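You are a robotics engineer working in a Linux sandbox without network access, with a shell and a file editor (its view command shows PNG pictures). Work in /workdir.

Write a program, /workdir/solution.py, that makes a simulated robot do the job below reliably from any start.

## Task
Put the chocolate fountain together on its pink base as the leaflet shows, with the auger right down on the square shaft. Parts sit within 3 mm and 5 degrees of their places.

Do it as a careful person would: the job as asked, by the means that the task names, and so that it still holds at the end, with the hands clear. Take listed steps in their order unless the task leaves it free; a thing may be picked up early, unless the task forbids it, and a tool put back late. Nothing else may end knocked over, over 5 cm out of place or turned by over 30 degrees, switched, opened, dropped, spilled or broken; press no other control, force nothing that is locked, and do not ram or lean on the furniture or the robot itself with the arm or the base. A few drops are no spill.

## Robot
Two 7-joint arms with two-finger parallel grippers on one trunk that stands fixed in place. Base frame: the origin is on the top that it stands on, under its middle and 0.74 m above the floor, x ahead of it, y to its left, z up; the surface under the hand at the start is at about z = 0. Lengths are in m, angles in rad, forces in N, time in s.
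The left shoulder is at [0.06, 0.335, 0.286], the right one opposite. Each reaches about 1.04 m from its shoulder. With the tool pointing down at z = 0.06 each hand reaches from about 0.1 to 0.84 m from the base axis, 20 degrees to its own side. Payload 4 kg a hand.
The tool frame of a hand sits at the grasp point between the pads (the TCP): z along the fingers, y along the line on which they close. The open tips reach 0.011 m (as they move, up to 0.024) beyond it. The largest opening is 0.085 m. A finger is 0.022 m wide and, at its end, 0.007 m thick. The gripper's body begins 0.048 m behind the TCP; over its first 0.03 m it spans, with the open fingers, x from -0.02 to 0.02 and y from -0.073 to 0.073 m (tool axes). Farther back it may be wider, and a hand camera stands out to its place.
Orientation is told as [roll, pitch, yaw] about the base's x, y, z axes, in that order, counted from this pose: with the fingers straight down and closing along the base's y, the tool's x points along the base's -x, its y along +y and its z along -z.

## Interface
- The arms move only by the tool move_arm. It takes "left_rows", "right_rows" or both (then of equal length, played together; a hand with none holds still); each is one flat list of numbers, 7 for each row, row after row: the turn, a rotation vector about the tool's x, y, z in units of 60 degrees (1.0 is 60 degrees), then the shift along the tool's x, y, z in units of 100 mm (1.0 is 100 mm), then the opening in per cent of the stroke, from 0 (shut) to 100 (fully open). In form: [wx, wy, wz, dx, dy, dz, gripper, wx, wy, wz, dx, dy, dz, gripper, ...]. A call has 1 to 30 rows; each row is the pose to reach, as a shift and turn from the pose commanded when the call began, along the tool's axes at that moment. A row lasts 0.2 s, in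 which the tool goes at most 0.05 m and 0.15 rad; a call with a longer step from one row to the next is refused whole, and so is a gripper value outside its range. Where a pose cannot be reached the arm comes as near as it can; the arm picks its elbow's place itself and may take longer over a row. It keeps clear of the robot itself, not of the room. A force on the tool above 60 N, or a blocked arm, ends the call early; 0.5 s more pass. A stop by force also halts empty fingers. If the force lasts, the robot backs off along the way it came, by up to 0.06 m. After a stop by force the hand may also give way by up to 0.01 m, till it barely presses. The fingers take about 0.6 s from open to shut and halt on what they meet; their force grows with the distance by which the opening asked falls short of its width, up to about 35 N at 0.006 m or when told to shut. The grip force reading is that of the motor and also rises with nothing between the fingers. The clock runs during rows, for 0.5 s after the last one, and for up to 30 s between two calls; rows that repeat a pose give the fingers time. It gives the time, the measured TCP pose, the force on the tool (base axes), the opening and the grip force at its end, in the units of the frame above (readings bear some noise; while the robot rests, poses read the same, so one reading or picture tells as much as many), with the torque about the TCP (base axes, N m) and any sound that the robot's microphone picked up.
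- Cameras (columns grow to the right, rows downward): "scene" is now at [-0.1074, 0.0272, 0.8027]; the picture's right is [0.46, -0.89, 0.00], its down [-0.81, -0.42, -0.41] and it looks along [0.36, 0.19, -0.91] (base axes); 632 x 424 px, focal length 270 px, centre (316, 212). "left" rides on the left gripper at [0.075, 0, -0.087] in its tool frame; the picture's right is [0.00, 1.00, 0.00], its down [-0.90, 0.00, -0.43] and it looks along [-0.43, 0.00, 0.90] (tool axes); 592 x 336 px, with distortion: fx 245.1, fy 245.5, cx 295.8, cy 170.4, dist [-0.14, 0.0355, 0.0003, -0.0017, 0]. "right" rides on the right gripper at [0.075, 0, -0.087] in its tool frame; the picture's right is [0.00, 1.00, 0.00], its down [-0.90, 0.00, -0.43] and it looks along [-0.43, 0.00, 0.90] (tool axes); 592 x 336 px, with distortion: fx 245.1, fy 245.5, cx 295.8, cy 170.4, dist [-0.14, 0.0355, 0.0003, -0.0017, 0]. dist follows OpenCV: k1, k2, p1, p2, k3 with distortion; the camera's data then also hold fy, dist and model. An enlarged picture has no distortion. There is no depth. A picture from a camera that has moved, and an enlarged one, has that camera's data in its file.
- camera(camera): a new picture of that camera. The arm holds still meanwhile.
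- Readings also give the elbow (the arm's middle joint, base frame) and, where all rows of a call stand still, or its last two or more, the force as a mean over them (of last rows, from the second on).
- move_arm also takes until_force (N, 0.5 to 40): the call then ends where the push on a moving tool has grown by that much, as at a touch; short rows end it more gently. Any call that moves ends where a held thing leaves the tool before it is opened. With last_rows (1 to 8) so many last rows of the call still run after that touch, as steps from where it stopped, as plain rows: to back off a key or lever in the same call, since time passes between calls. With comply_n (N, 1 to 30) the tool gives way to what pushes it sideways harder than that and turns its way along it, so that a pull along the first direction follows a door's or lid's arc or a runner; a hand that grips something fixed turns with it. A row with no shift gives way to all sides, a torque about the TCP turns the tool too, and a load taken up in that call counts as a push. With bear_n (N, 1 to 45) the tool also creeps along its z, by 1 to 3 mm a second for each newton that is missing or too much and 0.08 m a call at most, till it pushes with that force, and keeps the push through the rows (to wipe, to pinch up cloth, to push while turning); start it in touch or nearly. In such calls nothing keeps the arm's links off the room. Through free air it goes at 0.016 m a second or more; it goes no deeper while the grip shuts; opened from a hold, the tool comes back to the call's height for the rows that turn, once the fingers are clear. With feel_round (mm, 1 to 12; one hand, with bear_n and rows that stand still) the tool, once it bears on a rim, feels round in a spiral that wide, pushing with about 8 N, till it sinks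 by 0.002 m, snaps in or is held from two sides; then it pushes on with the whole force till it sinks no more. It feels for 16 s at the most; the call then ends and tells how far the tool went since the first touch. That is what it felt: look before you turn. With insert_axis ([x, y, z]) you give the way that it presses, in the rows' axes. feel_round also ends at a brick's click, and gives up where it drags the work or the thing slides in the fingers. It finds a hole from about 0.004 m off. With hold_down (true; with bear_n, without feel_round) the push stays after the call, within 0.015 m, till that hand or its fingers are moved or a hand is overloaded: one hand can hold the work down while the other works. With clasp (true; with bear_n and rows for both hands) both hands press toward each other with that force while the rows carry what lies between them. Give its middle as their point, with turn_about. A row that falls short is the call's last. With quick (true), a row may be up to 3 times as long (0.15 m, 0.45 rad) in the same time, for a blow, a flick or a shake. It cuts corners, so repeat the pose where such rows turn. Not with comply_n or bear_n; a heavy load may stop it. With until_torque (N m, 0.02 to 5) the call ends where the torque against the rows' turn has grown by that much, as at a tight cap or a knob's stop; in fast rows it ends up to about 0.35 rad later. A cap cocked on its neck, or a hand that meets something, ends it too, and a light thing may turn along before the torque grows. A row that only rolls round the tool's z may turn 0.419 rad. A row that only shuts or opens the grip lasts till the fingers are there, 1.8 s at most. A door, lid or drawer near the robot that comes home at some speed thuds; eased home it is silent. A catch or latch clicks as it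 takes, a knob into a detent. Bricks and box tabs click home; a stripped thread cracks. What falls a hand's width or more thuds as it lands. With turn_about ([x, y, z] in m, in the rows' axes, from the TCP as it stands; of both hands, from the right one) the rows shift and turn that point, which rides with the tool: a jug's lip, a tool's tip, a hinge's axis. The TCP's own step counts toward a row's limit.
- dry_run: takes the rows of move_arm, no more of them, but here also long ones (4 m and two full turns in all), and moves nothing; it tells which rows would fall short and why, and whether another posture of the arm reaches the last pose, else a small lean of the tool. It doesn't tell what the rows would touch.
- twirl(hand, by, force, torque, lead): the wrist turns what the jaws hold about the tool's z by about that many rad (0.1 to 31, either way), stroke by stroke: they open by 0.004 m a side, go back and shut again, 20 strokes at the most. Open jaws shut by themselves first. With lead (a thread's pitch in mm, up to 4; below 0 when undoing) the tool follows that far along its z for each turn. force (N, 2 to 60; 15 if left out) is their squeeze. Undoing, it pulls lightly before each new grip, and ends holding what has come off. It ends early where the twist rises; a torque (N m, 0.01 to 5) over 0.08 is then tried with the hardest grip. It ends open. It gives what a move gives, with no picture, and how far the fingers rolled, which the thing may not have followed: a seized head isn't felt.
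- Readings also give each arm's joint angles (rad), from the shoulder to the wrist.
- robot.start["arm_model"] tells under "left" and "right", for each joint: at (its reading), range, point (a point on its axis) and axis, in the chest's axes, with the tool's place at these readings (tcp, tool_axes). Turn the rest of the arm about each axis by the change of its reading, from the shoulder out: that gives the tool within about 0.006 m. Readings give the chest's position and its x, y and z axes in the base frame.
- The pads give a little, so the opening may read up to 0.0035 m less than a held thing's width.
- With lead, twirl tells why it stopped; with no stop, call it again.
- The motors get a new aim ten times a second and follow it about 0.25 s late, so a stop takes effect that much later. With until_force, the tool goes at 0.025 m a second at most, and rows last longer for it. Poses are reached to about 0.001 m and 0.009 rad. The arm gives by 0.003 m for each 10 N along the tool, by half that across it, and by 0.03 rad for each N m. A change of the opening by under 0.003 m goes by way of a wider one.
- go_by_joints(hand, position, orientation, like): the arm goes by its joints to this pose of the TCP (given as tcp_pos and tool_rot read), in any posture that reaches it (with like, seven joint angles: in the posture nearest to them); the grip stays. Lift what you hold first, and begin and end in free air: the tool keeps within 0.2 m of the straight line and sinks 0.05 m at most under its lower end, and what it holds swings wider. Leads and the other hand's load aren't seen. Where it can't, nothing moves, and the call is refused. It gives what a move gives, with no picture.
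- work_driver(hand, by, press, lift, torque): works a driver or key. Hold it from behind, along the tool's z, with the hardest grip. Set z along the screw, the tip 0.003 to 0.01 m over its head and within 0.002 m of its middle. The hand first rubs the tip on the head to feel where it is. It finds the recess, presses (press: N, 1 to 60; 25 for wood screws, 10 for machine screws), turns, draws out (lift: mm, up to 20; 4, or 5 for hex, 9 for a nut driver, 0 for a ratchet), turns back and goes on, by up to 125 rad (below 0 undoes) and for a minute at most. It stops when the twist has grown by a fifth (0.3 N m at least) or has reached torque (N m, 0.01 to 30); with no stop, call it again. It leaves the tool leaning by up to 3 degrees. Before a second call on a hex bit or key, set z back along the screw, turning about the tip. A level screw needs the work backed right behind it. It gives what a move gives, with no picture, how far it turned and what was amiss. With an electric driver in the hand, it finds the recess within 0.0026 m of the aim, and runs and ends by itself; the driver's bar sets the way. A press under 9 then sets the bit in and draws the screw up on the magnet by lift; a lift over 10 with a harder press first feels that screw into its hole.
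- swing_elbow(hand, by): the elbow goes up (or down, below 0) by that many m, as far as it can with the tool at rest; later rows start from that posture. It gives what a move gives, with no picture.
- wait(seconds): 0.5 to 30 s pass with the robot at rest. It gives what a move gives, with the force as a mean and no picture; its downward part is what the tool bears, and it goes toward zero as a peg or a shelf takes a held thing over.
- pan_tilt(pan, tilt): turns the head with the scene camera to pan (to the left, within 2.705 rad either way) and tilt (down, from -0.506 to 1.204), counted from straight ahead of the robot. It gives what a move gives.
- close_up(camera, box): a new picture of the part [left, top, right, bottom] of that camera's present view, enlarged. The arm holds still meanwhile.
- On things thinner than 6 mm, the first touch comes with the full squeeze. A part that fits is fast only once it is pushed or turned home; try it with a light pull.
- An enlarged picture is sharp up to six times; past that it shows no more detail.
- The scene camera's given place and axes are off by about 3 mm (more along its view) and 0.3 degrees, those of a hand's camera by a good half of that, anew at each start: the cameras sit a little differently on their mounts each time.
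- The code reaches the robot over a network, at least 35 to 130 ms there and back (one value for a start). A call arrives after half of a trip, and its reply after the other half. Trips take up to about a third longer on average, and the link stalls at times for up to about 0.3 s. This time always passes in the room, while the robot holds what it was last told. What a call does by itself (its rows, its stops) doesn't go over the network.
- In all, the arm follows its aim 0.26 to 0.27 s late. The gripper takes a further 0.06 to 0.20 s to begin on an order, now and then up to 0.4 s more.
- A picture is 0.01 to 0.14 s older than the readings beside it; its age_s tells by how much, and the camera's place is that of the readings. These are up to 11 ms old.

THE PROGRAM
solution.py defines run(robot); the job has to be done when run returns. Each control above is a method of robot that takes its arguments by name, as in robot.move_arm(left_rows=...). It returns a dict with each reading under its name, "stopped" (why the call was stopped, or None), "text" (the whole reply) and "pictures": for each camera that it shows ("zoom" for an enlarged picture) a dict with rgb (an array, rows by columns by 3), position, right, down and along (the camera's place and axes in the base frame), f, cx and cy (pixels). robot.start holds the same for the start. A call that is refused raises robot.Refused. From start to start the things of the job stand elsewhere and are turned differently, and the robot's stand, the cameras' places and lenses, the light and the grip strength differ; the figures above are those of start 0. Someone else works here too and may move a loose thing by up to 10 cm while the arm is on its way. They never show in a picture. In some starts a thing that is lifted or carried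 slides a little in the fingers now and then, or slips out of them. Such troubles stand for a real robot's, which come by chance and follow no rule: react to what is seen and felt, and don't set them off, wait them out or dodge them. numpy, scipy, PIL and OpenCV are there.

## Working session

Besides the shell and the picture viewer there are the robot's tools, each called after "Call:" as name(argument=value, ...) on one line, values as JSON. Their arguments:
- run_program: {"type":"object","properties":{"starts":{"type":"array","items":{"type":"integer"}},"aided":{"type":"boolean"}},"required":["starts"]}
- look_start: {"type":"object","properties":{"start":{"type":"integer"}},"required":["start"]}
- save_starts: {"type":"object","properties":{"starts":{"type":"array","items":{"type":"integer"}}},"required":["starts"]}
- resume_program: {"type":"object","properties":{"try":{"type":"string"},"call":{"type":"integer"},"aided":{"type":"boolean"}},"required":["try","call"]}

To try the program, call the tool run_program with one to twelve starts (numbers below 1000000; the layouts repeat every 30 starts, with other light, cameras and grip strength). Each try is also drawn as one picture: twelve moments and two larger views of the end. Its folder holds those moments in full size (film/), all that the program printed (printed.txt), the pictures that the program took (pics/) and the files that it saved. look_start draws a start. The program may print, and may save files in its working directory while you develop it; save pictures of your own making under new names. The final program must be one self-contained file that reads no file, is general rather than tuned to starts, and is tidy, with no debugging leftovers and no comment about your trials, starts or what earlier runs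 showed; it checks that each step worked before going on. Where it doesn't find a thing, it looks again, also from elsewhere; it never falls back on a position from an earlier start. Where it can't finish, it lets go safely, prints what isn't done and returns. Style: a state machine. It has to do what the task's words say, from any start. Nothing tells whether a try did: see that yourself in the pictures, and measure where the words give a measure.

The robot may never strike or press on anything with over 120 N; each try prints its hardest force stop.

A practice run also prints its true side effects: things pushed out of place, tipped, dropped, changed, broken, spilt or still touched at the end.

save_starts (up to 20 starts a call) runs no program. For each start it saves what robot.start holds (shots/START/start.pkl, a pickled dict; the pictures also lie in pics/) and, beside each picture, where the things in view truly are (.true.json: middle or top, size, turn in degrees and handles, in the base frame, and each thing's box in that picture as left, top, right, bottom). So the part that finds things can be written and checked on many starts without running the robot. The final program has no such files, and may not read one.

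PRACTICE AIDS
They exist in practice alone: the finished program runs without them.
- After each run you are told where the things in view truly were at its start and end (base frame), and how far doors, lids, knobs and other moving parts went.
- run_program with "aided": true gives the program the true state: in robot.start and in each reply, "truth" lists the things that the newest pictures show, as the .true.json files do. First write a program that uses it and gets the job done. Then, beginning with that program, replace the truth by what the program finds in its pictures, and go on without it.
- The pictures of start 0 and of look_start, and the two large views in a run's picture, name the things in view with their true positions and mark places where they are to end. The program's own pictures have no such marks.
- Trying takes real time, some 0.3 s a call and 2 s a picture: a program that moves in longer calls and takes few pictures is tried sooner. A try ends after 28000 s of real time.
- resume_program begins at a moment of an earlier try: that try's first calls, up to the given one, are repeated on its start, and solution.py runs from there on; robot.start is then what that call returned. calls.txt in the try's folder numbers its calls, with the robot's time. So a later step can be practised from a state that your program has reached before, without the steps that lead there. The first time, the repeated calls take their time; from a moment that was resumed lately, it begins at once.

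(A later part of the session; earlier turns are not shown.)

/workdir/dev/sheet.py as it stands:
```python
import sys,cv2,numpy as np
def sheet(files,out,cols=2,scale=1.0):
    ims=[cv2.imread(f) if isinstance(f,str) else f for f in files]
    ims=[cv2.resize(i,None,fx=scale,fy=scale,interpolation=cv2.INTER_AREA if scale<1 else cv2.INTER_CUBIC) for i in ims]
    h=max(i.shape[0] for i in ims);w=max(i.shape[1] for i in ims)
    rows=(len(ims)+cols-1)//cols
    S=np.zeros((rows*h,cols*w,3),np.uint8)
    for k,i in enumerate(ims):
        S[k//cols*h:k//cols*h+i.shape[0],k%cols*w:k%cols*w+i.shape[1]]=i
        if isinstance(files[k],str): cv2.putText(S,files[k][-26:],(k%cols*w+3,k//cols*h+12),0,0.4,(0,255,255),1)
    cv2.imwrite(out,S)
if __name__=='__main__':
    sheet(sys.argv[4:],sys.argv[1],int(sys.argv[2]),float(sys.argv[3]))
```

```bash
cd /workdir; cat src/c_vision.py src/e_rig.py; cat dev/wrap.py dev/inj.py dev/mk.sh dev/mki.sh dev/mkr.sh dev/p3.py
```

```text
# ---------------------------------------------------------------- pictures

def camera_pose(data):
    return frame(data["position"], turn(turn_of(np.column_stack([data["right"], data["down"], data["along"]]))))


class View:
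    """A camera's geometry, corrected by what is known of its mount's error."""

    def __init__(self, data, given, mount):
        self.size = np.array(data["rgb"].shape[1::-1])
        self.focal = np.array([data["f"], data.get("fy", data["f"])], float)
        self.centre = np.array([data["cx"], data["cy"]]) - 0.5
        self.lens, self.given = data.get("dist"), given
        self.set_mount(mount)

    def set_mount(self, mount):
        self.pose = self.given @ frame(mount[:3], turn(mount[3:]))
        self.eye = self.pose[:3, 3]

    def project(self, points):
        seen = (points - self.eye) @ self.pose[:3, :3]
        flat = seen[..., :2] / np.maximum(seen[..., 2:], 1e-3)
        if self.lens is not None:
            k1, k2, p1, p2 = self.lens[:4]
            flat = np.clip(flat, -3, 3)
            x, y, r2 = flat[..., 0], flat[..., 1], (flat ** 2).sum(-1)
            flat = flat * (1 + k1 * r2 + k2 * r2 ** 2)[..., None] + np.stack(
                [2 * p1 * x * y + p2 * (r2 + 2 * x * x), 2 * p2 * x * y + p1 * (r2 + 2 * y * y)], -1)
        return self.centre + self.focal * flat

    def trace(self, poses, points, ways):
        """The pixels of a thing's edge points, and the edges' normals there."""
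        pixels = self.project(carry(poses, points))
        return pixels, unit(self.project(carry(poses, points + ways * 0.1 * MM)) - pixels)[..., ::-1] * (-1, 1)

    def shows(self, points, border=3):
        pixels = self.project(points)
        return ((pixels >= border) & (pixels < self.size - border)).all(-1)

    def faces(self, points):
        return (points - self.eye) @ self.pose[:3, 2] > 0.03

    def grain(self, point):
        """How much of the world one pixel spans at a point."""
        return max((point - self.eye) @ self.pose[:3, 2], 0.02) / self.focal[0]


class Picture(View):
    def __init__(self, data, mount):
        super().__init__(data, camera_pose(data), mount)
        self.tones = cv2.GaussianBlur(np.log(data["rgb"].astype(np.float32) + 20), (0, 0), 0.7)
        green = cv2.GaussianBlur(np.log(data["rgb"] + np.float32(8)) @ np.float32((-0.7, 1, -0.3)), (0, 0), 1)
        self.hue = green - np.percentile(green, 90)
        self.green = np.clip((self.hue + 0.14) / 0.08, 0, 1)
        self.novel, self.unknown = np.ones_like(green), 1 - self.green

    def table_at(self, points):
        """How much the picture looks like the green table at these points, from 0 to 1."""
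        return lookup(self.green, *np.moveaxis(self.project(points), -1, 0))

    def cover(self, *things):
        """A mask of the pixels within the outline of some convex things, each given by its points."""
        mask = np.zeros(self.green.shape, np.uint8)
        for points in filter(len, things):
            cv2.fillConvexPoly(mask, cv2.convexHull(np.clip(self.project(points), -9000, 9000).astype(np.int32)), 1)
        return mask

    def sample(self, image, pixels):
        pixels = pixels.astype(np.float32)
        return cv2.remap(image, pixels[..., 0], pixels[..., 1], cv2.INTER_LINEAR, borderMode=cv2.BORDER_REPLICATE)


def edge_field(tones, blur):
    """Each pixel's edge as a complex number: its sureness, at twice the angle of its normal."""
    slope = (cv2.Sobel(tones, cv2.CV_32F, 1, 0) + 1j * cv2.Sobel(tones, cv2.CV_32F, 0, 1)) / 8
    doubled = (slope * slope).mean(-1)
    doubled /= abs(doubled) + 0.015 ** 2
    return cv2.GaussianBlur(doubled.real, (0, 0), blur) + 1j * cv2.GaussianBlur(doubled.imag, (0, 0), blur)


class Edges:
    """A picture's edges, on a coarser scale."""

    def __init__(self, picture, shrink, blur):
        self.shrink = min(1.0, shrink)
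        tones, novel = (cv2.resize(image, None, fx=self.shrink, fy=self.shrink, interpolation=cv2.INTER_AREA)
                        for image in (picture.tones, picture.novel))
        self.field = np.pad((edge_field(tones, blur) * novel ** 2)[1:-1, 1:-1], 1)

    def agreement(self, pixels, normals):
        """From 1 where an edge with that normal runs through the pixel, to -1 where one runs across."""
        pixels = (pixels + 0.5) * self.shrink - 0.5
        return (lookup(self.field, pixels[..., 0], pixels[..., 1]) * (normals[..., 0] - 1j * normals[..., 1]) ** 2).real


@dataclass
class Fit:
    """A part's pose in a picture, and the edge points (in the part's frame) that bear it out."""
    picture: Picture
    pose: np.ndarray
    match: float = 0.0
    cover: float = 0.0
    points: np.ndarray = None
    normals: np.ndarray = None
    pixels: np.ndarray = None
    rise: float = 0.0

    def sound(self):
        return self.match > 0.36 and self.cover > 0.25

    def worth(self):
        """The match, discounted where little of the part is in view."""
        return self.match * min(1.0, self.cover / 0.6) ** 0.5

    def misses(self, pose):
        return ((self.picture.project(carry(pose, self.points)) - self.pixels) * self.normals).sum(-1)


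class Fitter:
    """Fits one part to one picture. hidden(points, eye) tells what other things cover."""

    def __init__(self, picture, part, pose, hidden):
        self.picture, self.part, self.hidden = picture, part, hidden
        self.grain = picture.grain(part.middle(pose))
        self.edges = Edges(picture, self.grain / (0.5 * MM), 0.7)

    def outline(self, pose, step):
        """The visible edge points, their normals in the picture, which are ribs, and the share in view."""
        points, ways, ribbed = self.part.edges(local(pose, self.picture.eye)[0], step)
        placed = carry(pose, points)
        seen = self.picture.shows(placed) & ~self.hidden(placed, self.picture.eye)
        return points[seen], self.picture.trace(pose, points[seen], ways[seen])[1], ribbed[seen], seen.mean()

    def best_of(self, pose, changes, ribs_only=False):
        """Of the poses pose @ changes, the one whose edges agree best with the picture, and its score."""
        points, normals, ribbed, _ = self.outline(pose, max(2 * MM, self.part.radius / 12) if not ribs_only else MM)
        if ribs_only:
            points, normals = points[ribbed], normals[ribbed]
        pixels = self.picture.project(carry(pose @ changes, points))
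        scores = self.edges.agreement(pixels, normals).sum(-1) / (len(points) + 10)
        return scores.max(), pose @ changes[scores.argmax()]

    def search(self, pose, reach, turns=1, depth=0.0):
        """The best pose on a grid across the part's axis and to some depth along it, in so many turns about it."""
        step = max(0.7 * MM, self.grain)
        across, along = (np.arange(-(span // size), span // size + 1) * size
                         for span, size in ((reach, step), (depth, 2 * step)))
        shifts = upright(*(v.ravel() for v in np.meshgrid(across, across, along)))
        tries = [self.best_of(pose @ upright(0, 0, 0, k * self.part.period / turns), shifts) for k in range(turns)]
        return max(tries, key=lambda found: found[0])[1]

    def search_turn(self, pose, turns=30):
        tries = [self.best_of(pose @ upright(0, 0, 0, yaw), np.eye(4)[None], True)
                 for yaw in np.arange(turns) * self.part.period / turns]
        return max(tries, key=lambda found: found[0])[1]

    def edge_offsets(self, pixels, normals, reach):
        """How far along each normal the likeliest edge lies (pixels), and whether there is one."""
        span = int(reach * 1.5) + 2
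        ticks = np.arange(-span - 1, span + 2.0)
        strip = sum(self.picture.sample(self.picture.tones, pixels[:, None] + ticks[:, None] * normals[:, None]
                                        + side * normals[:, None, ::-1] * (1, -1)) for side in (-1.5, 0, 1.5)) / 3
        slope = np.sqrt(((strip[:, 2:] - strip[:, :-2]) ** 2).mean(-1)) / 2
        before, here, after = slope[:, :-2], slope[:, 1:-1], slope[:, 2:]
        peak = (here > before) & (here >= after) & (here > 0.012) & (here > 0.2 * slope.max(1, keepdims=True))
        offset = ticks[2:-2] + 0.5 * (after - before) / np.maximum(2 * here - before - after, 1e-6)
        merit = peak * here / (here + 0.03) * np.exp(-0.5 * (offset / reach) ** 2)
        choice = np.arange(len(pixels)), merit.argmax(1)
        return offset[choice], merit[choice] > 0.02

    def lay_out(self, pose, ribs):
        self.points, self.normals, self.ribbed, self.cover = self.outline(pose, max(MM, 2 * self.grain))
        self.used = ~self.ribbed | ribs
        return self.used.sum() >= 20

    def pull(self, poses, reach):
        """For each laid-out point at the first pose: its edge's offset, how the other poses move it, its reach."""
        reach = max(reach / self.grain, 1.0)
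        pixels = self.picture.project(carry(poses, self.points))
        offsets, found = self.edge_offsets(pixels[0], self.normals, reach)
        moves = ((pixels[1:] - pixels[0]) * self.normals).sum(-1).T
        return offsets[found & self.used], moves[found & self.used], np.full((found & self.used).sum(), reach)

    def judge(self, pose):
        pixels = self.picture.project(carry(pose, self.points))
        offsets, found = self.edge_offsets(pixels, self.normals, max(0.3 * MM / self.grain, 1.0))
        good = found & (abs(offsets) < max(0.35 * MM / self.grain, 0.8))
        sure, kept = good * np.clip(self.edges.agreement(pixels, self.normals) * 3, 0, 1), good & self.used
        return Fit(self.picture, pose, sure[self.used].mean(), self.cover,
                   self.points[kept], self.normals[kept], (pixels + offsets[:, None] * self.normals)[kept])

    def standing(self, pose, reach):
        """Fits the part as standing on the plane of the pose, within reach of it."""
        slim = self.part in SLIM
        found = self.search(pose, reach, 6 if slim else 1)
        found = self.search(found, 0.002, 12 if slim else 1, 0.003 * (self.part is not AUGER))
        fit = refine([self], found, (0.01, 0.01, 0.001, 0, 0, 0.5 * slim), slim)
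        if fit.sound() and self.part.ribs and not slim:
            ribbed = refine([self], self.search_turn(fit.pose), (0, 0, 0, 0, 0, 0.1), True)
            fit.points = carry(np.linalg.inv(ribbed.pose) @ fit.pose, fit.points)
            fit.pose = ribbed.pose
        if fit.sound():
            sight = carry(fit.pose, fit.points).mean(0) - self.picture.eye
            fit.rise = (fit.pose - pose)[:3, 3] @ pose[:3, 2]
            steep = sight @ pose[:3, 2]
            fit.pose = shifted(fit.pose, -fit.rise * sight * steep / (steep ** 2 + 0.02 * sight @ sight))
        return fit


def refine(fitters, pose, slack, ribs, reaches=(1.2, 1.0, 0.7, 0.5, 0.4, 0.3)):
    """Draws a part's model onto the edges of some pictures. slack: how freely it shifts and turns about its middle."""
    slack, change, half = np.array(slack, float), np.zeros(6), upright(0, 0, fitters[0].part.height / 2)
    free = np.flatnonzero(slack)
    stiffness, nudges = np.diag(slack[free] ** -2.0), np.vstack([np.zeros(6), 1e-5 * np.eye(6)[free]])

    def changed(change):
        return pose @ half @ frame(change[..., :3], turn(change[..., 3:])) @ np.linalg.inv(half)

    for index, reach in enumerate(reaches):
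        if index % 3 == 0:
            seeing = [fitter for fitter in fitters if fitter.lay_out(changed(change), ribs)]
            if not seeing:
                return Fit(fitters[0].picture, pose)
        pulls = [fitter.pull(changed(change + nudges), reach * MM) for fitter in seeing]
        offsets, moves, widths = map(np.concatenate, zip(*pulls))
        slopes, step = moves / 1e-5, np.zeros(len(free))
        for _ in range(4):
            weights = 0.25 / (1 + (2 * (offsets - slopes @ step) / widths) ** 2) ** 2
            step = np.linalg.solve(slopes.T * weights @ slopes + stiffness,
                                   slopes.T @ (weights * offsets) - stiffness @ change[free])
        change[free] += step
    fits = [fitter.judge(changed(change)) for fitter in seeing]
    covers = [fit.cover for fit in fits]
    match = np.average([fit.match for fit in fits], weights=covers)
    return replace(fits[0], match=match, cover=sum(covers) / len(fitters))


def tumbled(fitters, pose, shift, swing):
    """Fits a part that may lie anyhow, about so far and by about such an angle from a pose."""
    slim = fitters[0].part in SLIM
    return refine(fitters, pose, (shift, shift, shift, swing, swing, 0.5 * slim), slim,
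                  (3, 3, 2.5, 2, 2, 1.5, 1.5, 1.2, 1, 0.7, 0.5, 0.3))


# ---------------------------------------------------------------- the controls

class Rig:
    """The robot's controls and readings, in terms of poses."""

    def __init__(self, robot):
        self.robot, self.now = robot, dict(robot.start)
        self.arms = {hand: Arm(self.now["arm_model"][hand], self.now["chest position"]) for hand in HANDS}
        self.grips = dict.fromkeys(HANDS, 100.0)
        self.wholes = dict(self.now["pictures"])
        self.mounts = {camera: np.zeros(6) for camera in self.wholes}
        self.lenses = {hand: np.linalg.inv(self.tool(hand)) @ camera_pose(self.wholes[hand]) for hand in HANDS}

    def call(self, control, **arguments):
        reply = getattr(self.robot, control)(**arguments)
        self.now.update(reply)
        if "left the tool" in (reply.get("stopped") or ""):
            raise Dropped
        return reply

    def tool(self, hand):
        axes = Rotation.from_euler("xyz", self.now[hand + "_tool_rot"]).as_matrix() @ FINGERS_DOWN
        return frame(self.now[hand + "_tcp_pos"], axes)

    def joints(self, hand):
        return np.array(self.now[hand + "_joint angles"])

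    def opening(self, hand):
        return self.now[hand + "_opening"]

    def rows(self, hand, poses):
        steps = np.linalg.inv(self.tool(hand)) @ np.array(poses)
        turns, shifts = turn_of(steps[:, :3, :3]) / (60 * DEG), steps[:, :3, 3] / (100 * MM)
        return {hand + "_rows": np.hstack([turns, shifts, np.full((len(steps), 1), self.grips[hand])]).ravel().tolist()}

    def play(self, hand, poses, **guard):
        """Runs one row for each pose, and tells whether all of them ran."""
        while len(poses):
            count = 1
            while count < min(30, len(poses)) and offset(self.tool(hand), poses[count])[1] < 2.6:
                count += 1
            reply = self.call("move_arm", **self.rows(hand, poses[:count]), **guard)
            if reply["stopped"] or offset(self.tool(hand), poses[count - 1])[0] > 0.02:
                return False
            poses = poses[count:]
        return True

    def follow(self, hand, poses, pace=0.025, **guard):
        """Moves the tool through the poses at so much a row, and tells whether nothing stopped it."""
        rows = [self.tool(hand)]
        for pose in poses:
            distance, angle = offset(rows[-1], pose)
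            count = max(1, int(np.ceil(max(distance / pace, angle / min(0.13, 6 * pace)))))
< truncated lines 299-315 >
...places - np.linspace(places[0], places[-1], 11), axis=1).max() < 0.08
                  and places[:, 2].min() > places[[0, -1], 2].min() - 0.025 and abs(goal - start)[:6].max() < 1.3)
        if direct or not splits:
            angles = Rotation.from_matrix(tools[-1, :3, :3] @ FINGERS_DOWN).as_euler("xyz")
            try:
                reply = self.call("go_by_joints", hand=hand, position=places[-1].tolist(),
                                  orientation=angles.tolist(), like=goal.tolist())
                return not reply["stopped"] and abs(self.joints(hand) - goal).max() < 0.3
            except self.robot.Refused:
                if not splits:
                    return False
        return self.swing(hand, (start + goal) / 2, splits - 1) and self.swing(hand, goal, splits - 1)

    def view(self, camera):
        """The camera's present geometry, without taking a picture."""
        given = self.tool(camera) @ self.lenses[camera] if camera in HANDS else camera_pose(self.wholes[camera])
        return View(self.wholes[camera], given, self.mounts[camera])

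    def picture(self, camera):
        self.wholes[camera] = self.call("camera", camera=camera)["pictures"][camera]
        return Picture(self.wholes[camera], self.mounts[camera])

    def turn_head(self, pan, tilt):
        self.call("pan_tilt", pan=float(pan), tilt=float(tilt))
        return self.picture("scene")

    def zoom(self, camera, points):
        """An enlarged picture that takes in the points."""
        view = self.view(camera)
        view.set_mount(np.zeros(6))
        pixels = np.clip(view.project(points), 0, view.size)
        size = view.size * np.clip(((np.ptp(pixels, axis=0) + 8) / view.size).max(), 1 / 6, 1)
        corner = np.clip((pixels.min(0) + pixels.max(0) - size) / 2, 0, view.size - size)
        box = np.append(corner, corner + size).round().astype(int).tolist()
        return Picture(self.call("close_up", camera=camera, box=box)["pictures"]["zoom"], self.mounts[camera])




# ================= development wrapper
import pickle,time,traceback
np.set_printoptions(precision=2,suppress=True,linewidth=200)
_NAMES={'fountain base':BASE,'fountain basin':BASIN,'fountain auger':AUGER,'fountain tower':TOWER,'large fountain tier':LARGE,'middle fountain tier':MIDDLE,'small fountain tier':SMALL,'fountain crown':CROWN,'auger stabiliser':STABILISER}
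_L=open('log.txt','w'); _T={}; _PICS=[]; _S=dict(calls=0,pics=0,job=None,state='',t0=time.process_time(),last=None)
def log(*a): print(*a,file=_L,flush=True)
def _p(T): return f"{T[:3,3]*1000} y{yaw_of(T)/DEG:.0f} l{lean_of(T)/DEG:.1f}"
def _tr(part):
    t=_T.get(part); return '' if t is None else f"T{[round(v*1000) for v in t['centre']]} z{t['foot_top_z'][0]*1000:.0f} y{t['yaw']:.0f} l{t['tilt']}"
_call=Rig.call
Rig.force=lambda s,h:np.array(s.now[h+'_force'])
def _c(s,control,**k):
    _S['calls']+=1
    try: r=_call(s,control,**k)
    except Dropped: log(f"   #{_S['calls']} !! REAL DROP",_S['job'].part.name,_S['state'],_p(_S['job'].load())); _S['real']=_S.get('real',0)+1; raise
    except Exception as e: log('   REFUSED',control,str(e)[:200]); raise
    if r.get('pictures'): _S['pics']+=1; _S['last']=r['pictures'].get('zoom') or list(r['pictures'].values())[0]
    for t in r.get('truth') or []:
        if t['name'] in _NAMES:
            p=_NAMES[t['name']]; o=_T.get(p); j=_S['job']
            if o and np.linalg.norm(np.subtract(o['centre'],t['centre']))>.003 and (p is not STEPS[min(j.done,7)].part or _S['state'] in('approach','prepare','gauge','find','calibrate')): log('   !! MOVED',p.name,o['centre'],'->',t['centre'],t['tilt'])
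            _T[p]=t
    if control in('move_arm','go_by_joints') and (r['stopped'] or VERBOSE and _S['state'] in VERBOSE or 'short' in r['text'] or 'sound' in r['text'] or 'thud' in r['text']):
        h=k.get('hand') or ('left' if 'left_rows' in k else 'right'); j=_S['job']
        extra=[l for l in r['text'].split('\n') if not l.startswith(('left','right','time','chest','head'))]
        log(f"   #{_S['calls']} {control} {h} t{r['time']:.0f} F{s.force(h)} M{np.array(r[h+'_torque'])} o{s.opening(h)*1000:.1f}",_p(j.load()) if j.grasp is not None and h==j.hand else '',str(extra).replace("the force on the tool changed by as much as was asked; the commanded pose now lies on the row's line, as far along as the tool got",'TOUCH')[:260] if extra else '')
    return r
Rig.call=_c
_pi=Picture.__init__
def _pk(s,d,m): _pi(s,d,m); s.data=d; s.m=np.array(m)
Picture.__init__=_pk
def _keep(tag,part,fit,**more):
    d=fit.picture.data; j=_S['job']
    _PICS.append(dict(tag=tag,state=_S['state'],call=_S['calls'],part=part.name,pose=fit.pose,match=fit.match,mount=fit.picture.m,truth=_T.get(part),jpg=cv2.imencode('.png',d['rgb'])[1],data={k:v for k,v in d.items() if k!='rgb'},now={k:v for k,v in j.rig.now.items() if k not in('pictures','truth','text')},room={p.name:T for p,T in j.room.poses.items()},leaflet=j.room.leaflet,**more))
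_ft=Eyes.fitter
def _f(s,camera,part,pose,reach):
    f=_ft(s,camera,part,pose,reach); _S['fitter']=(camera,part,pose); return f
Eyes.fitter=_f
def _hook(name):
    fn=getattr(Eyes,name)
    def w(s,*a,**k):
        global tumbled
        fits=[]; rf=Fitter.standing; tb=tumbled
        def spy(f,*b,**c): fits.append((f.part,rf(f,*b,**c))); return fits[-1][1]
        def spy2(f,*b,**c): fits.append((f[0].part,tb(f,*b,**c))); return fits[-1][1]
        Fitter.standing=spy; tumbled=spy2
        try: o=fn(s,*a,**k)
        finally: Fitter.standing=rf; tumbled=tb
        if fits and not (name=='refit' and lean_of(a[2])<DEG and a[2][2,3]<.01):
            part,f=fits[-1][0],(o if isinstance(o,Fit) else max((x[1] for x in fits),key=lambda x:x.match))
            _keep(name,part,f,camera=a[0],args=[x for x in a if isinstance(x,(np.ndarray,float))])
            log(f"   [{len(_PICS)-1}] {name} {a[0]} {part.name} {'' if o is not None else 'NONE '}{'SLIDESEARCH ' if name=='held' and len(fits)>1 else ''}m{f.match:.2f} c{f.cover:.2f} dz{f.rise*1000:.1f}",_p(o if isinstance(o,np.ndarray) else f.pose),_tr(part))
        return o
    setattr(Eyes,name,w)
for _n in ('standing','held','refit'):
    if hasattr(Eyes,_n): _hook(_n)
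_rum=Eyes.rummage
def _rm(s,lead,views):
    f=_rum(s,lead,views); ks=[]
    for pic,_ in views: _keep('rummage',lead.part,replace(f,picture=pic),lead=(lead.centre,lead.reach,lead.heights),camera=HANDS[int(lead.centre[1]<0)]); ks.append(len(_PICS)-1)
    log(f"   {ks} rummage {lead.part.name} lead {lead.score:.2f} {lead.centre*1000} m{f.match:.2f} c{f.cover:.2f} mid {lead.part.middle(f.pose)*1000} l{lean_of(f.pose)/DEG:.0f}",_tr(lead.part)); return f
Eyes.rummage=_rm
_scn=Eyes.scan
def _sc(s,camera,tiles,*a):
    o=_scn(s,camera,tiles,*a); log('   scan',camera,'left:',[p.name for p in s.room.missing()],[f'{l.part.name} {l.score:.2f} {l.centre*1000}' for l in o]); return o
Eyes.scan=_sc
_sp=Eyes.stray_pink
def _spk(s):
    o=_sp(s); log(f'   stray pink {o*1e4:.2f} cm2'); return o
Eyes.stray_pink=_spk
_cal=Eyes.calibrate
def _cl(s,camera,fits):
    o=_cal(s,camera,fits); log('   cal',camera,len(fits),s.rig.mounts[camera]*1000,_p(o[0]),f'misfit {o[1]*1000:.2f}'); return o
Eyes.calibrate=_cl
VERBOSE=('insert','take','set_down','ease')
def _state(name):
    fn=getattr(Job,name)
    def w(s,*a):
        _S['job']=s; _S['state']=name; part=STEPS[min(s.done,7)].part
        if name=='abandon': log('   GIVEUP',repr(a[0]),traceback.format_exc()[-600:])
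        log(f"#{_S['calls']} t{s.rig.now['time']:.0f} cpu{time.process_time()-_S['t0']:.0f} {name} {part.name} {s.hand}")
        _SN[_S['calls']]=(name,_dump(s))
        o=fn(s,*a)
        if name=='prepare' and o.__name__ in('gauge','approach'): log(f"   plan {s.part.name} {'ASIDE' if s.plan.errand.aside else ''} at{s.step.fingertip:.0f} slack{s.step.slack} {s.plan.hand} cost {s.plan.cost:.2f} tilt {180-lean_of(s.plan.grasp)/DEG:.0f}")
        if name in('bring','remove'): log('   nominal',_p(s.load()),'mid',s.step.part.middle(s.load())*1000,_tr(s.step.part),f'o{s.rig.opening(s.hand)*1000:.1f}')
        if name=='bring' and SNAP: s.rig.picture(s.hand)
        return o
    w.__name__=name; setattr(Job,name,w)
SNAP=False; _SN={}
import io
class _P(pickle.Pickler):
    def persistent_id(s,o): return o.name if isinstance(o,Part) else ('obj',type(o).__name__,dict(o.__dict__)) if isinstance(o,(Plan,Errand,Step)) else None
def _dump(j):
    b=io.BytesIO(); _P(b).dump(dict(job={k:v for k,v in j.__dict__.items() if k not in('rig','room','planner','eyes')},room=j.room.__dict__,grips=j.rig.grips,mounts=j.rig.mounts,scene={k:v for k,v in j.rig.wholes['scene'].items() if k!='rgb'})); return b.getvalue()
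_src=[n for n in Job.__dict__]
for _n in _src[_src.index('survey'):]:
    if callable(getattr(Job,_n)) and not _n.startswith('_') and _n not in('errands',): _state(_n)
_run=run
def run(robot):
    try: _run(robot)
    except Exception: log(traceback.format_exc()); print('CRASH',traceback.format_exc().strip().split('\n')[-1][:150])
    j=_S['job']; print('done',j.done,'real',_S.get('real',0),'inj',_S.get('inj',0))
    log('END',_S['calls'],'calls',_S['pics'],'pics cpu',time.process_time()-_S['t0'])
    pickle.dump(dict(pics=_PICS,snaps=_SN,start={k:v for k,v in robot.start.items()}),open('log.pkl','wb'))


# ================= drop injection
_rows=Rig.rows; _S['open']=None; _DROPS=[]
def _rw(s,hand,poses):
    o=_rows(s,hand,poses)
    if _S['open'] is not None:
        t=np.reshape(o[hand+'_rows'],(-1,7)); t[_S['open']:,6]=min(100,(s.opening(hand)+.03)/STROKE*100); o={hand+'_rows':t.ravel().tolist()}
    return o
Rig.rows=_rw
def inject(job,tools,share):
    rig,hand=job.rig,job.hand; rows=[rig.tool(hand)]
    for pose in tools:
        d,a=offset(rows[-1],pose); n=max(1,int(np.ceil(max(d/.02,a/.12)))); rows+=list(blend(rows[-1],pose,np.arange(1,n+1)/n))
    rows=rows[1:]; k=max(3,min(len(rows)-1,int(share*len(rows)))); first=max(0,k-8)
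    if first: rig.play(hand,rows[:first])
    _S['open']=k-first
    try: rig.play(hand,(rows+[rows[-1]]*3)[first:k+3])
    finally: _S['open']=None
    rig.grips[hand]=min(100,rig.opening(hand)/STROKE*100)
    log('   INJECT',job.step.part.name,k,len(rows),_p(rows[k]@np.linalg.inv(job.grasp)))
    return rows[k]@np.linalg.inv(job.grasp)

def _todo(s):
    if 'todo' not in _S:
        r=np.random.default_rng(int(1e4*abs(np.sum(s.rig.robot.start['left_tcp_pos'])+np.sum(s.rig.robot.start['left_force'])))+_INJ[0])
        _S['todo']=[(k,r.uniform(lo,hi)) for k,p,lo,hi in _INJ[1:] if r.random()<p]; log('   todo',_S['todo'])
    while _S['todo'] and _S['todo'][0][0]<s.done: _S['todo'].pop(0)
    return _S['todo']
_bring=Job.bring
def bring(s):
    todo=_todo(s)
    if not todo or todo[0][0]!=s.done or todo[0][1]>1: return _bring(s)
    _,share=todo.pop(0); _S['inj']=_S.get('inj',0)+1
    F=s.planner.delivery(s.hand,s.plan.errand,s.grasp); inject(s,F@s.grasp,share); raise Dropped
Job.bring=bring
_insert=Job.insert
def insert(s):
    todo=_todo(s)
    if todo and todo[0][0]==s.done and todo[0][1]>1:
        _,share=todo.pop(0); _S['inj']=_S.get('inj',0)+1
        top=s.load()[2,3]; s.lower(top+(share-1)*(s.step.seat*MM-top),np.zeros(3))
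        s.rig.grip(s.hand,s.rig.opening(s.hand)+.012); s.rig.grip(s.hand,0); log('   INJECT in insert',s.part.name,_p(s.load()),s.rig.opening(s.hand))
    return _insert(s)
Job.insert=insert
#!/bin/sh
cd /workdir && sh dev/build.sh && cat dev/full.py dev/wrap.py > solution.py && python -m py_compile solution.py && wc -l dev/full.py
#!/bin/sh
# usage: mki.sh "{layout: [(step index, share of flight), ...]}"
cd /workdir && sh dev/mk.sh && cat dev/inj.py >> solution.py && echo "_INJ=$1" >> solution.py && python -m py_compile solution.py
cd /workdir; sh dev/mk.sh; cat dev/res.py >> solution.py; echo "_RES=('$1',$2)" >> solution.py
from vlib import *
class FakeRig:
    def __init__(s,st):
        s.arms={h:Arm(st['arm_model'][h],st['chest position']) for h in HANDS}; s.q={h:REST.copy() for h in HANDS}
    def joints(s,h): return s.q[h]
    o=.085
    def opening(s,h): return s.o
    def tool(s,h): return s.arms[h].forward(s.q[h])[0]
def setup(s):
    st=pickle.load(open(f'/workdir/shots/{s}/start.pkl','rb')); T=layout(s); rig=FakeRig(st); room=Room()
    room.leaflet=tpose(T['leaflet']); room.poses={p:tpose(T[n]) for n,p in NAMES.items() if n in T}; room.floor=lambda:0
    ys=[p[1,3] for p in room.poses.values()]; mid=(max(ys)+min(ys))/2; room.ends=(min(mid-.6,-.4),max(.4,mid+.6)); room.far=.73
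    return rig,room,Planner(rig,room)
def rest(part,lean,x,y,yaw,spin=0):
    R=about_z(yaw)@turn((0,lean*DEG,0))@about_z(spin); P=frame((0,0,0),R); P=shifted(P,-part.middle(P)*(1,1,0)+(x,y,-carry(P,part.skin)[:,2].min())); return P
if __name__=='__main__':
  mode=sys.argv[1]; rng=np.random.default_rng(0)
  for s in map(int,sys.argv[2:]):
    rig,room,pl=setup(s); stack=(BASE,); B=room.poses[BASE]; out=[]; t=time.time()
    for step in STEPS:
        part=step.part; seat=shifted(B,UP*step.seat*MM)
        if part not in room.poses: room.poses[part]=seat; stack+=(part,); out.append('-'); continue
        if mode!='n':
            lean={'l':{AUGER:90,TOWER:92.5,CROWN:78,STABILISER:115},'f':{SMALL:180,CROWN:180}}[mode].get(part)
            if lean is None: room.poses[part]=seat; stack+=(part,); continue
            old=room.poses[part]
            for _ in range(100):
                m=old[:2,3]+(B[:2,3]-old[:2,3])*rng.random()+rng.normal(0,.06,2); P=rest(part,lean,*m,rng.uniform(0,7))
                if room.distance(carry(P,part.skin),(part,)).min()>.003: break
            room.poses[part]=P
        e=Errand(step,room.poses[part],seat,stack,mode!='n')
        ps=[pl.fetch(h,e,600) for h in HANDS]; p=min(ps,key=lambda p:p.cost)
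        if np.isfinite(p.cost):
            q,_=rig.arms[p.hand].solve(p.joints,shifted(e.start@p.grasp,p.lift),15); rig.q[p.hand]=q; rig.o=step.width*MM
            if mode=='n':
                F=pl.delivery(p.hand,e,p.grasp)
                if F is None: out.append(f'{p.cost:.1f}NODELIV')
                else:
                    m=part.middle(F[-WAY:]); g=room.distance(m*(1,1,0)+.02*UP,stack+(part,))-part.radius
                    out.append(f"{p.cost:4.1f}/h{F[-WAY,2,3]*1000:3.0f}/o{(g[1:]<0).sum():2}")
            else:
                J=pl.landing(p.hand,e,p.grasp); r=None
                for k,g in enumerate(J):
                    r=pl.route(p.hand,g,(part,),p.grasp)
                    if r is not None: break
                out.append(f"{p.cost:4.1f}/t{180-lean_of(p.grasp)/DEG:.0f}/v{180-lean_of(e.start@p.grasp)/DEG:.0f}/"+('NOROUTE%d'%len(J) if r is None else f"l{lean_of(rig.arms[p.hand].forward(g)[0]@np.linalg.inv(p.grasp))/DEG:.0f}/r{k}.{len(r)}"))
            rig.q[p.hand]=REST.copy(); rig.o=.085
        else: out.append('NOPLAN'+str(part.middle(e.start)[:2]))
        room.poses[part]=seat; stack+=(part,)
    print(f'{s:2}',' '.join(out),f'{time.time()-t:.0f}s',flush=True)
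```

```bash
cd /workdir; ls runs | grep ^035; grep -n "MOVED crown" runs/035_start120/log.txt; L=$(grep -n "MOVED crown" runs/035_start120/log.txt | head -1 | cut -d: -f1); sed -n "$((L-8)),$((L+50))p" runs/035_start120/log.txt | cut -c1-220; sed -n 50,66p src/e_rig.py
```

```text
035_start108
035_start109
035_start120
035_start121
035_start122
035_start123
035_start124
035_start125
035_start126
035_start127
035_start131
035_start136
345:   !! MOVED crown [0.175, 0.661, 0.014] -> [0.202, 0.734, 0.014] 0
#455 t1229 cpu420 verify small tier right
   [122] standing right small tier m0.53 c0.64 dz0.5 [145.93 200.21 172.51] y92 l0.0 T[147, 201, 187] z172 y107 l0
#456 t1229 cpu420 prepare small tier right
   plan crown  at12 slack30 left cost 4.94 tilt 25
#457 t1229 cpu422 gauge crown left
   [123] standing left tower m0.89 c0.35 dz0.2 [146.09 202.33  59.67] y-15 l0.0 T[147, 201, 138] z60 y-28 l0
#463 t1245 cpu425 approach crown left
   [124] standing left crown m1.00 c1.00 dz3.2 [175.29 661.8    0.17] y-112 l0.0 T[175, 661, 14] z0 y-137 l0
   !! MOVED crown [0.175, 0.661, 0.014] -> [0.202, 0.734, 0.014] 0
   [125] standing left crown NONE m0.00 c0.96 dz0.0 [174.31 666.75   2.97] y-112 l0.0 T[202, 734, 14] z0 y-126 l0
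#471 t1259 cpu425 find crown left
   [126] standing scene crown NONE m0.23 c0.57 dz0.0 [522.55  88.09  -1.39] y-110 l0.0 T[202, 734, 14] z0 y-126 l0
   [127] standing scene crown NONE m0.25 c0.65 dz0.0 [  38.09 -302.18   -1.39] y11 l0.0 T[202, 734, 14] z0 y-126 l0
   scan scene left: ['crown'] ['crown 0.44 [  -4.93 -307.89   24.65]', 'crown 0.37 [ -5.09 294.64  24.65]', 'crown 0.42 [191.9  452.12  24.65]', 'crown 0.48 [592.2   46.17  24.65]', 'crown 0.34 [742.19 783.71  24.65]']
   [128, 129, 130] rummage crown lead 0.48 [592.2   46.17  24.65] m0.33 c0.48 mid [559.77  70.43  17.33] l119 T[202, 734, 14] z0 y-126 l0
   [131, 132, 133] rummage crown lead 0.48 [592.2   46.17  24.65] m0.35 c0.48 mid [569.11  70.64  17.15] l119 T[202, 734, 14] z0 y-126 l0
   [134, 135, 136] rummage crown lead 0.48 [592.2   46.17  24.65] m0.28 c0.56 mid [548.45  69.76  16.98] l118 T[202, 734, 14] z0 y-126 l0
   [137] refit left crown NONE m0.08 c0.49 dz0.0 [573.07  79.61  25.56] y-142 l119.1 T[202, 734, 14] z0 y-126 l0
   [138, 139, 140] rummage crown lead 0.44 [  -4.93 -307.89   24.65] m0.25 c0.86 mid [  15.17 -330.97   35.91] l111 T[202, 734, 14] z0 y-126 l0
   [141, 142, 143] rummage crown lead 0.44 [  -4.93 -307.89   24.65] m0.33 c0.81 mid [  22.58 -331.54   22.46] l106 T[202, 734, 14] z0 y-126 l0
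   [144, 145, 146] rummage crown lead 0.44 [  -4.93 -307.89   24.65] m0.29 c0.87 mid [  16.13 -324.78   33.56] l111 T[202, 734, 14] z0 y-126 l0
   [147] refit right crown NONE m0.00 c0.00 dz0.0 [  36.03 -331.6    26.37] y28 l106.2 T[202, 734, 14] z0 y-126 l0
   [148, 149, 150] rummage crown lead 0.42 [191.9  452.12  24.65] m0.05 c0.46 mid [265.14 473.48  33.95] l114 T[202, 734, 14] z0 y-126 l0
   [151, 152, 153] rummage crown lead 0.42 [191.9  452.12  24.65] m0.06 c0.81 mid [244.08 457.38  37.45] l89 T[202, 734, 14] z0 y-126 l0
   [154, 155, 156] rummage crown lead 0.42 [191.9  452.12  24.65] m0.06 c0.78 mid [242.74 452.2   38.55] l91 T[202, 734, 14] z0 y-126 l0
   [157, 158, 159] rummage crown lead 0.39 [147.23 201.14 138.  ] m0.25 c0.50 mid [149.19 200.06 193.43] l160 T[202, 734, 14] z0 y-126 l0
   [160, 161, 162] rummage crown lead 0.39 [147.23 201.14 138.  ] m0.24 c0.43 mid [149.88 199.57 186.15] l8 T[202, 734, 14] z0 y-126 l0
   [163, 164, 165] rummage crown lead 0.39 [147.23 201.14 138.  ] m0.32 c0.38 mid [149.89 201.32 191.04] l160 T[202, 734, 14] z0 y-126 l0
   [166] refit left crown m0.65 c0.50 dz0.0 [145.78 197.04 202.47] y-146 l160.1 T[202, 734, 14] z0 y-126 l0
#532 t1513 cpu666 prepare crown left
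#533 t1513 cpu672 find crown left
   [167] standing scene crown NONE m0.22 c0.59 dz0.0 [521.35  88.05   0.01] y125 l0.0 T[202, 734, 14] z0 y-126 l0
   [168] standing scene crown NONE m0.22 c0.64 dz0.0 [  37.91 -301.71   -0.02] y-0 l0.0 T[202, 734, 14] z0 y-126 l0
   scan scene left: ['crown'] ['crown 0.43 [  -4.11 -300.82   24.65]', 'crown 0.34 [ 11.15 319.27  24.65]', 'crown 0.42 [198.49 463.51  24.65]', 'crown 0.48 [519.41  45.73  24.65]']
   [169, 170, 171] rummage crown lead 0.48 [519.41  45.73  24.65] m0.27 c0.71 mid [529.22  75.48  16.75] l90 T[202, 734, 14] z0 y-126 l0
   [172, 173, 174] rummage crown lead 0.48 [519.41  45.73  24.65] m0.28 c0.72 mid [529.22  74.54  20.28] l87 T[202, 734, 14] z0 y-126 l0
   [175, 176, 177] rummage crown lead 0.48 [519.41  45.73  24.65] m0.34 c0.76 mid [526.68  74.51  22.97] l86 T[202, 734, 14] z0 y-126 l0
   [178] refit left crown m0.62 c0.85 dz0.0 [528.25  89.36  22.96] y29 l92.2 T[202, 734, 14] z0 y-126 l0
#553 t1590 cpu738 prepare crown left
#554 t1590 cpu743 find crown left
   [179] standing scene crown NONE m0.25 c0.57 dz0.0 [522.68  88.13  -1.39] y-46 l0.0 T[202, 734, 14] z0 y-126 l0
   [180] standing scene crown NONE m0.18 c0.67 dz0.0 [  37.47 -301.23    2.8 ] y-58 l0.0 T[202, 734, 14] z0 y-126 l0
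   scan scene left: ['crown'] ['crown 0.46 [  -5.02 -306.95   24.65]', 'crown 0.35 [ -5.2  292.98  24.65]', 'crown 0.42 [198.36 463.12  24.65]', 'crown 0.48 [521.24  45.32  24.65]']
   [181, 182, 183] rummage crown lead 0.48 [521.24  45.32  24.65] m0.25 c0.48 mid [530.85  83.29  17.8 ] l98 T[202, 734, 14] z0 y-126 l0
   [184, 185, 186] rummage crown lead 0.48 [521.24  45.32  24.65] m0.24 c0.81 mid [519.62  87.48  27.05] l86 T[202, 734, 14] z0 y-126 l0
   [187, 188, 189] rummage crown lead 0.48 [521.24  45.32  24.65] m0.30 c0.82 mid [529.74  75.69  40.69] l79 T[202, 734, 14] z0 y-126 l0
   [190] refit left crown m0.56 c0.87 dz0.0 [533.74  89.59  39.34] y167 l85.9 T[202, 734, 14] z0 y-126 l0
#576 t1666 cpu808 prepare crown left
   plan crown ASIDE at26 slack24 right cost 6.03 tilt 20
#577 t1666 cpu812 approach crown right
   [191] refit right crown NONE m0.04 c0.77 dz0.0 [536.58  90.26  39.54] y167 l85.0 T[202, 734, 14] z0 y-126 l0
#585 t1688 cpu812 find crown right
   [192] standing scene crown NONE m0.25 c0.61 dz0.0 [520.71  87.81   1.41] y-109 l0.0 T[202, 734, 14] z0 y-126 l0
   [193] standing scene crown NONE m0.26 c0.64 dz0.0 [  37.85 -301.93   -0.  ] y103 l0.0 T[202, 734, 14] z0 y-126 l0
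   scan scene left: ['crown'] ['crown 0.42 [  -4.38 -303.03   24.65]', 'crown 0.36 [ -5.61 295.09  24.65]', 'crown 0.42 [198.84 463.61  24.65]', 'crown 0.48 [521.01  45.23  24.65]', 'crown 0.33 [735.99 764.77  24.65]']
   [194, 195, 196] rummage crown lead 0.48 [521.01  45.23  24.65] m0.54 c0.50 mid [552.26  70.41  23.3 ] l107 T[202, 734, 14] z0 y-126 l0
#604 t1728 cpu845 prepare crown right
   plan crown ASIDE at26 slack24 right cost 6.24 tilt 41
#605 t1728 cpu879 approach crown right
        rows = [self.tool(hand)]
        for pose in poses:
            distance, angle = offset(rows[-1], pose)
            count = max(1, int(np.ceil(max(distance / pace, angle / min(0.13, 6 * pace)))))
            rows += list(blend(rows[-1], pose, np.arange(1, count + 1) / count))
        return self.play(hand, rows[1:], **guard)

    def shift(self, hand, by, pace, **guard):
        """Moves the tool without a turn, by whole mm: the arm does not resolve less, and would hunt."""
        return self.follow(hand, [shifted(self.tool(hand), np.round(by, 3))], pace, **guard)

    def grip(self, hand, opening):
        self.grips[hand] = float(np.clip(100 * opening / STROKE, 0, 100))
        self.play(hand, [self.tool(hand)] * 2)

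    def swing(self, hand, goal, splits=3):
        """Goes straight in the joints to a posture, in stretches that keep the tool near a straight line."""
```

```bash
cd /workdir; cat dev/show.py; cd dev; python show.py 035_start120 400 4 166 178 190 194 195 196 157 163
```

```text
from vlib import *
L=loadlog(sys.argv[1]); show(L,[int(v) for v in sys.argv[4:]],int(sys.argv[2]),cols=int(sys.argv[3]))
```

View /workdir/pics/a.png

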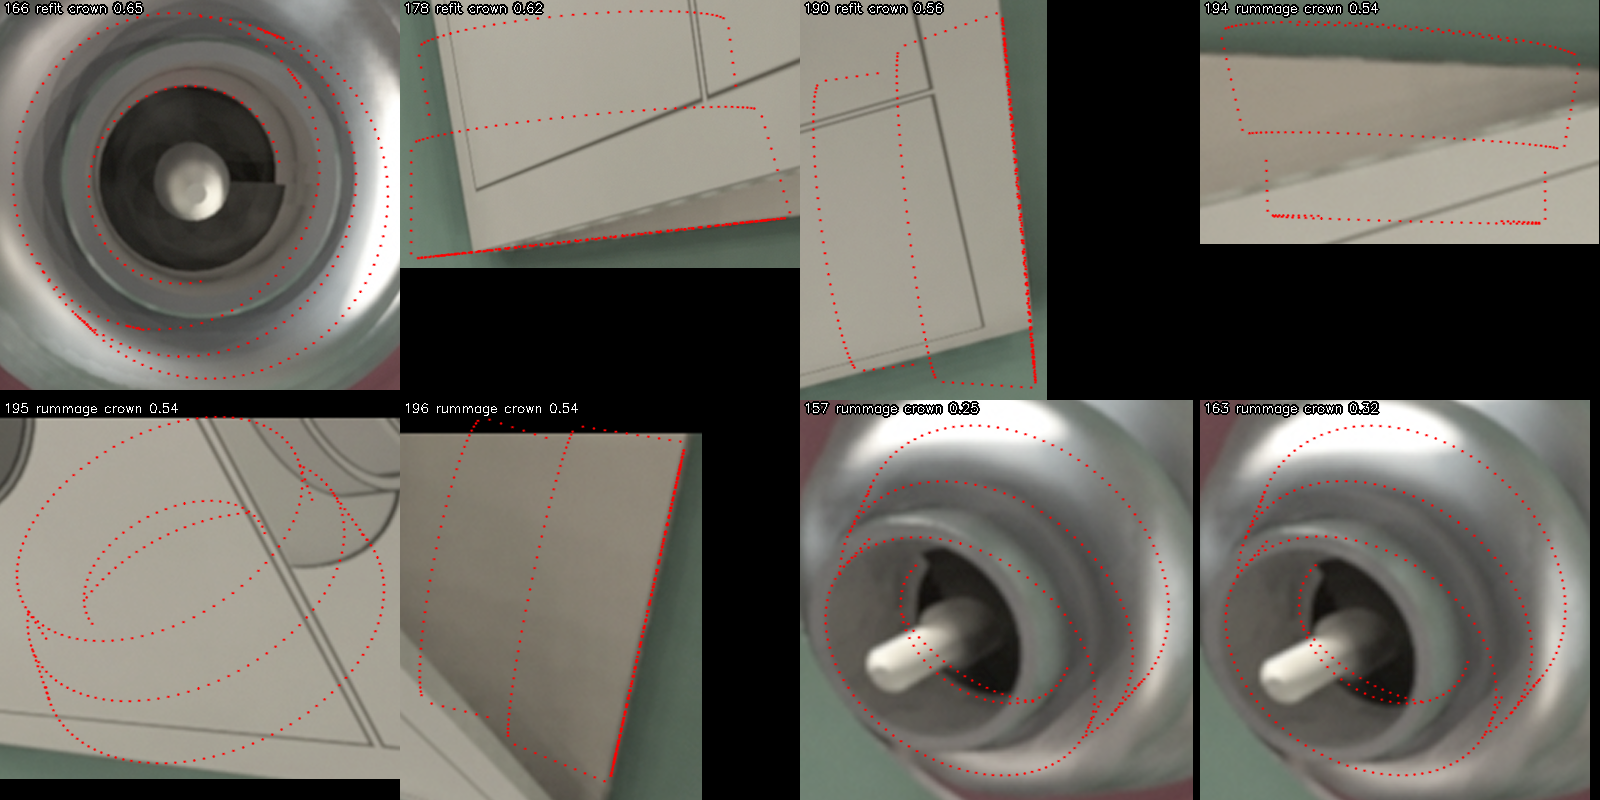

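```bash
cd /workdir; cat dev/vlib.py | head -70; ls runs | cut -d_ -f1 | uniq -c | tail -15; du -sh runs
```

```text
import sys,pickle,time,json,glob
sys.path.insert(0,'/workdir/dev')
from full import *
from sheet import sheet
np.set_printoptions(precision=3,suppress=True,linewidth=170)
NAMES={'fountain base':BASE,'fountain basin':BASIN,'fountain auger':AUGER,'fountain tower':TOWER,'large fountain tier':LARGE,'middle fountain tier':MIDDLE,'small fountain tier':SMALL,'fountain crown':CROWN,'auger stabiliser':STABILISER}
def nothing(p,e): return np.zeros(len(p),bool)
def tpose(t): return upright(t['centre'][0],t['centre'][1],0,t['yaw']*DEG)
def draw(pic,part,pose,S=2,size=None,step=1.5*MM,fit=None,dots=True,gamma=1):
    pts,ways,rib=part.edges(carry(np.linalg.inv(pose),pic.eye[None])[0],step)
    px=pic.project(carry(pose,pts))
    lo=px.min(0)-8; hi=px.max(0)+8
    if size: S=size/(hi-lo).max()
    M=np.array([[S,0,-lo[0]*S],[0,S,-lo[1]*S]])
    im=cv2.warpAffine(np.ascontiguousarray(pic.rgb[:,:,::-1]),M,tuple(((hi-lo)*S).astype(int).tolist()),flags=cv2.INTER_CUBIC)
    if gamma!=1: im=(255*(im/255.)**(1/gamma)).astype(np.uint8)
    if dots:
        for p,r in zip((px-lo)*S,rib): cv2.circle(im,tuple((p*16).astype(int).tolist()),10,(0,255,255) if r else (0,0,255),-1,cv2.LINE_AA,4)
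    return im
def label(im,s,y=12):
    cv2.putText(im,s,(3,y),0,.42,(0,0,0),3); cv2.putText(im,s,(3,y),0,.42,(255,255,255),1); return im
_init=Picture.__init__
def _keep(s,d,m): _init(s,d,m); s.rgb=d['rgb']
Picture.__init__=_keep
def layout(s):
    T={}
    for c in ('left','right','scene'):
        for t in json.load(open(f'/workdir/shots/{s}/pics/000_{c}.true.json'))['things']:
            if t['centre'][0]<.8: T[t['name']]=t
    return T
def emulate(L,box):
    W=L['whole']; l,t,r,b=box; k=632/(r-l); H=round((b-t)*k); out=np.zeros((H,632,3),np.uint8)
    for T in L['tiles']:
        m=T['f']/W['f']; s=k/m; rgb=T['rgb']
        if s<.9: rgb=cv2.GaussianBlur(rgb,(0,0),.55/s)
        ox=(W['cx']-l)*k-T['cx']*s+(s-1)/2; oy=(W['cy']-t)*k-T['cy']*s+(s-1)/2
        M=np.array([[s,0,ox],[0,s,oy]]); im=cv2.warpAffine(rgb,M,(632,H),borderMode=cv2.BORDER_REPLICATE)
        mask=cv2.warpAffine(np.ones(rgb.shape[:2],np.uint8)*255,M,(632,H))>60; out[mask]=im[mask]
    return dict(W,rgb=out,f=W['f']*k,cx=(W['cx']-l)*k,cy=(W['cy']-t)*k)
class Replay:
    def __init__(s,L): s.L=L; s.start=dict(L['now'],arm_model=L['start']['arm_model'],pictures=dict(L['start']['pictures'],scene=L['whole'])); s.n=0
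    def close_up(s,camera,box): s.n+=1; return {'pictures':{'zoom':emulate(s.L,box)}}
    def camera(s,camera): return {'pictures':{'scene':s.L['whole']}}
BYNAME={p.name:p for p in PARTS}
def loadlog(d):
    L=pickle.load(open(d if d.endswith('pkl') else glob.glob(f'/workdir/runs/{d}/log.pkl')[0],'rb')); return L
def pic_of(e):
    return Picture(dict(e['data'],rgb=cv2.imdecode(e['jpg'],1)),e['mount'])
class Still:
    def __init__(s,L,e): s.start=dict(L['start'],**e['now']); s.e=e
    def close_up(s,camera,box): return {'pictures':{'zoom':dict(s.e['data'],rgb=cv2.imdecode(s.e['jpg'],1))}}
def eyes_of(L,e):
    r=Still(L,e); now=r.start; r.start=L['start']; rig=Rig(r); rig.now.update(now); rig.mounts[e['camera']]=e['mount']
    room=Room(); room.leaflet=e['leaflet']; room.poses={BYNAME[n]:T for n,T in e['room'].items()}; return Eyes(rig,room)
def show(L,ks,size=400,out='/workdir/pics/a.png',cols=3,dots=True):
    ims=[]
    for k in ks:
        e=L['pics'][k]; ims.append(label(draw(pic_of(e),BYNAME[e['part']],e['pose'],size=size,gamma=1.3,dots=dots),f"{k} {e['tag']} {e['part']} {e['match']:.2f}"))
    sheet(ims,out,cols)
     12 021
     12 022
      1 023
     11 024
      1 025
      1 026
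     12 027
     12 028
      2 029
     12 030
      2 031
     12 032
      1 033
     12 034
     12 035
7.7G	runs
```

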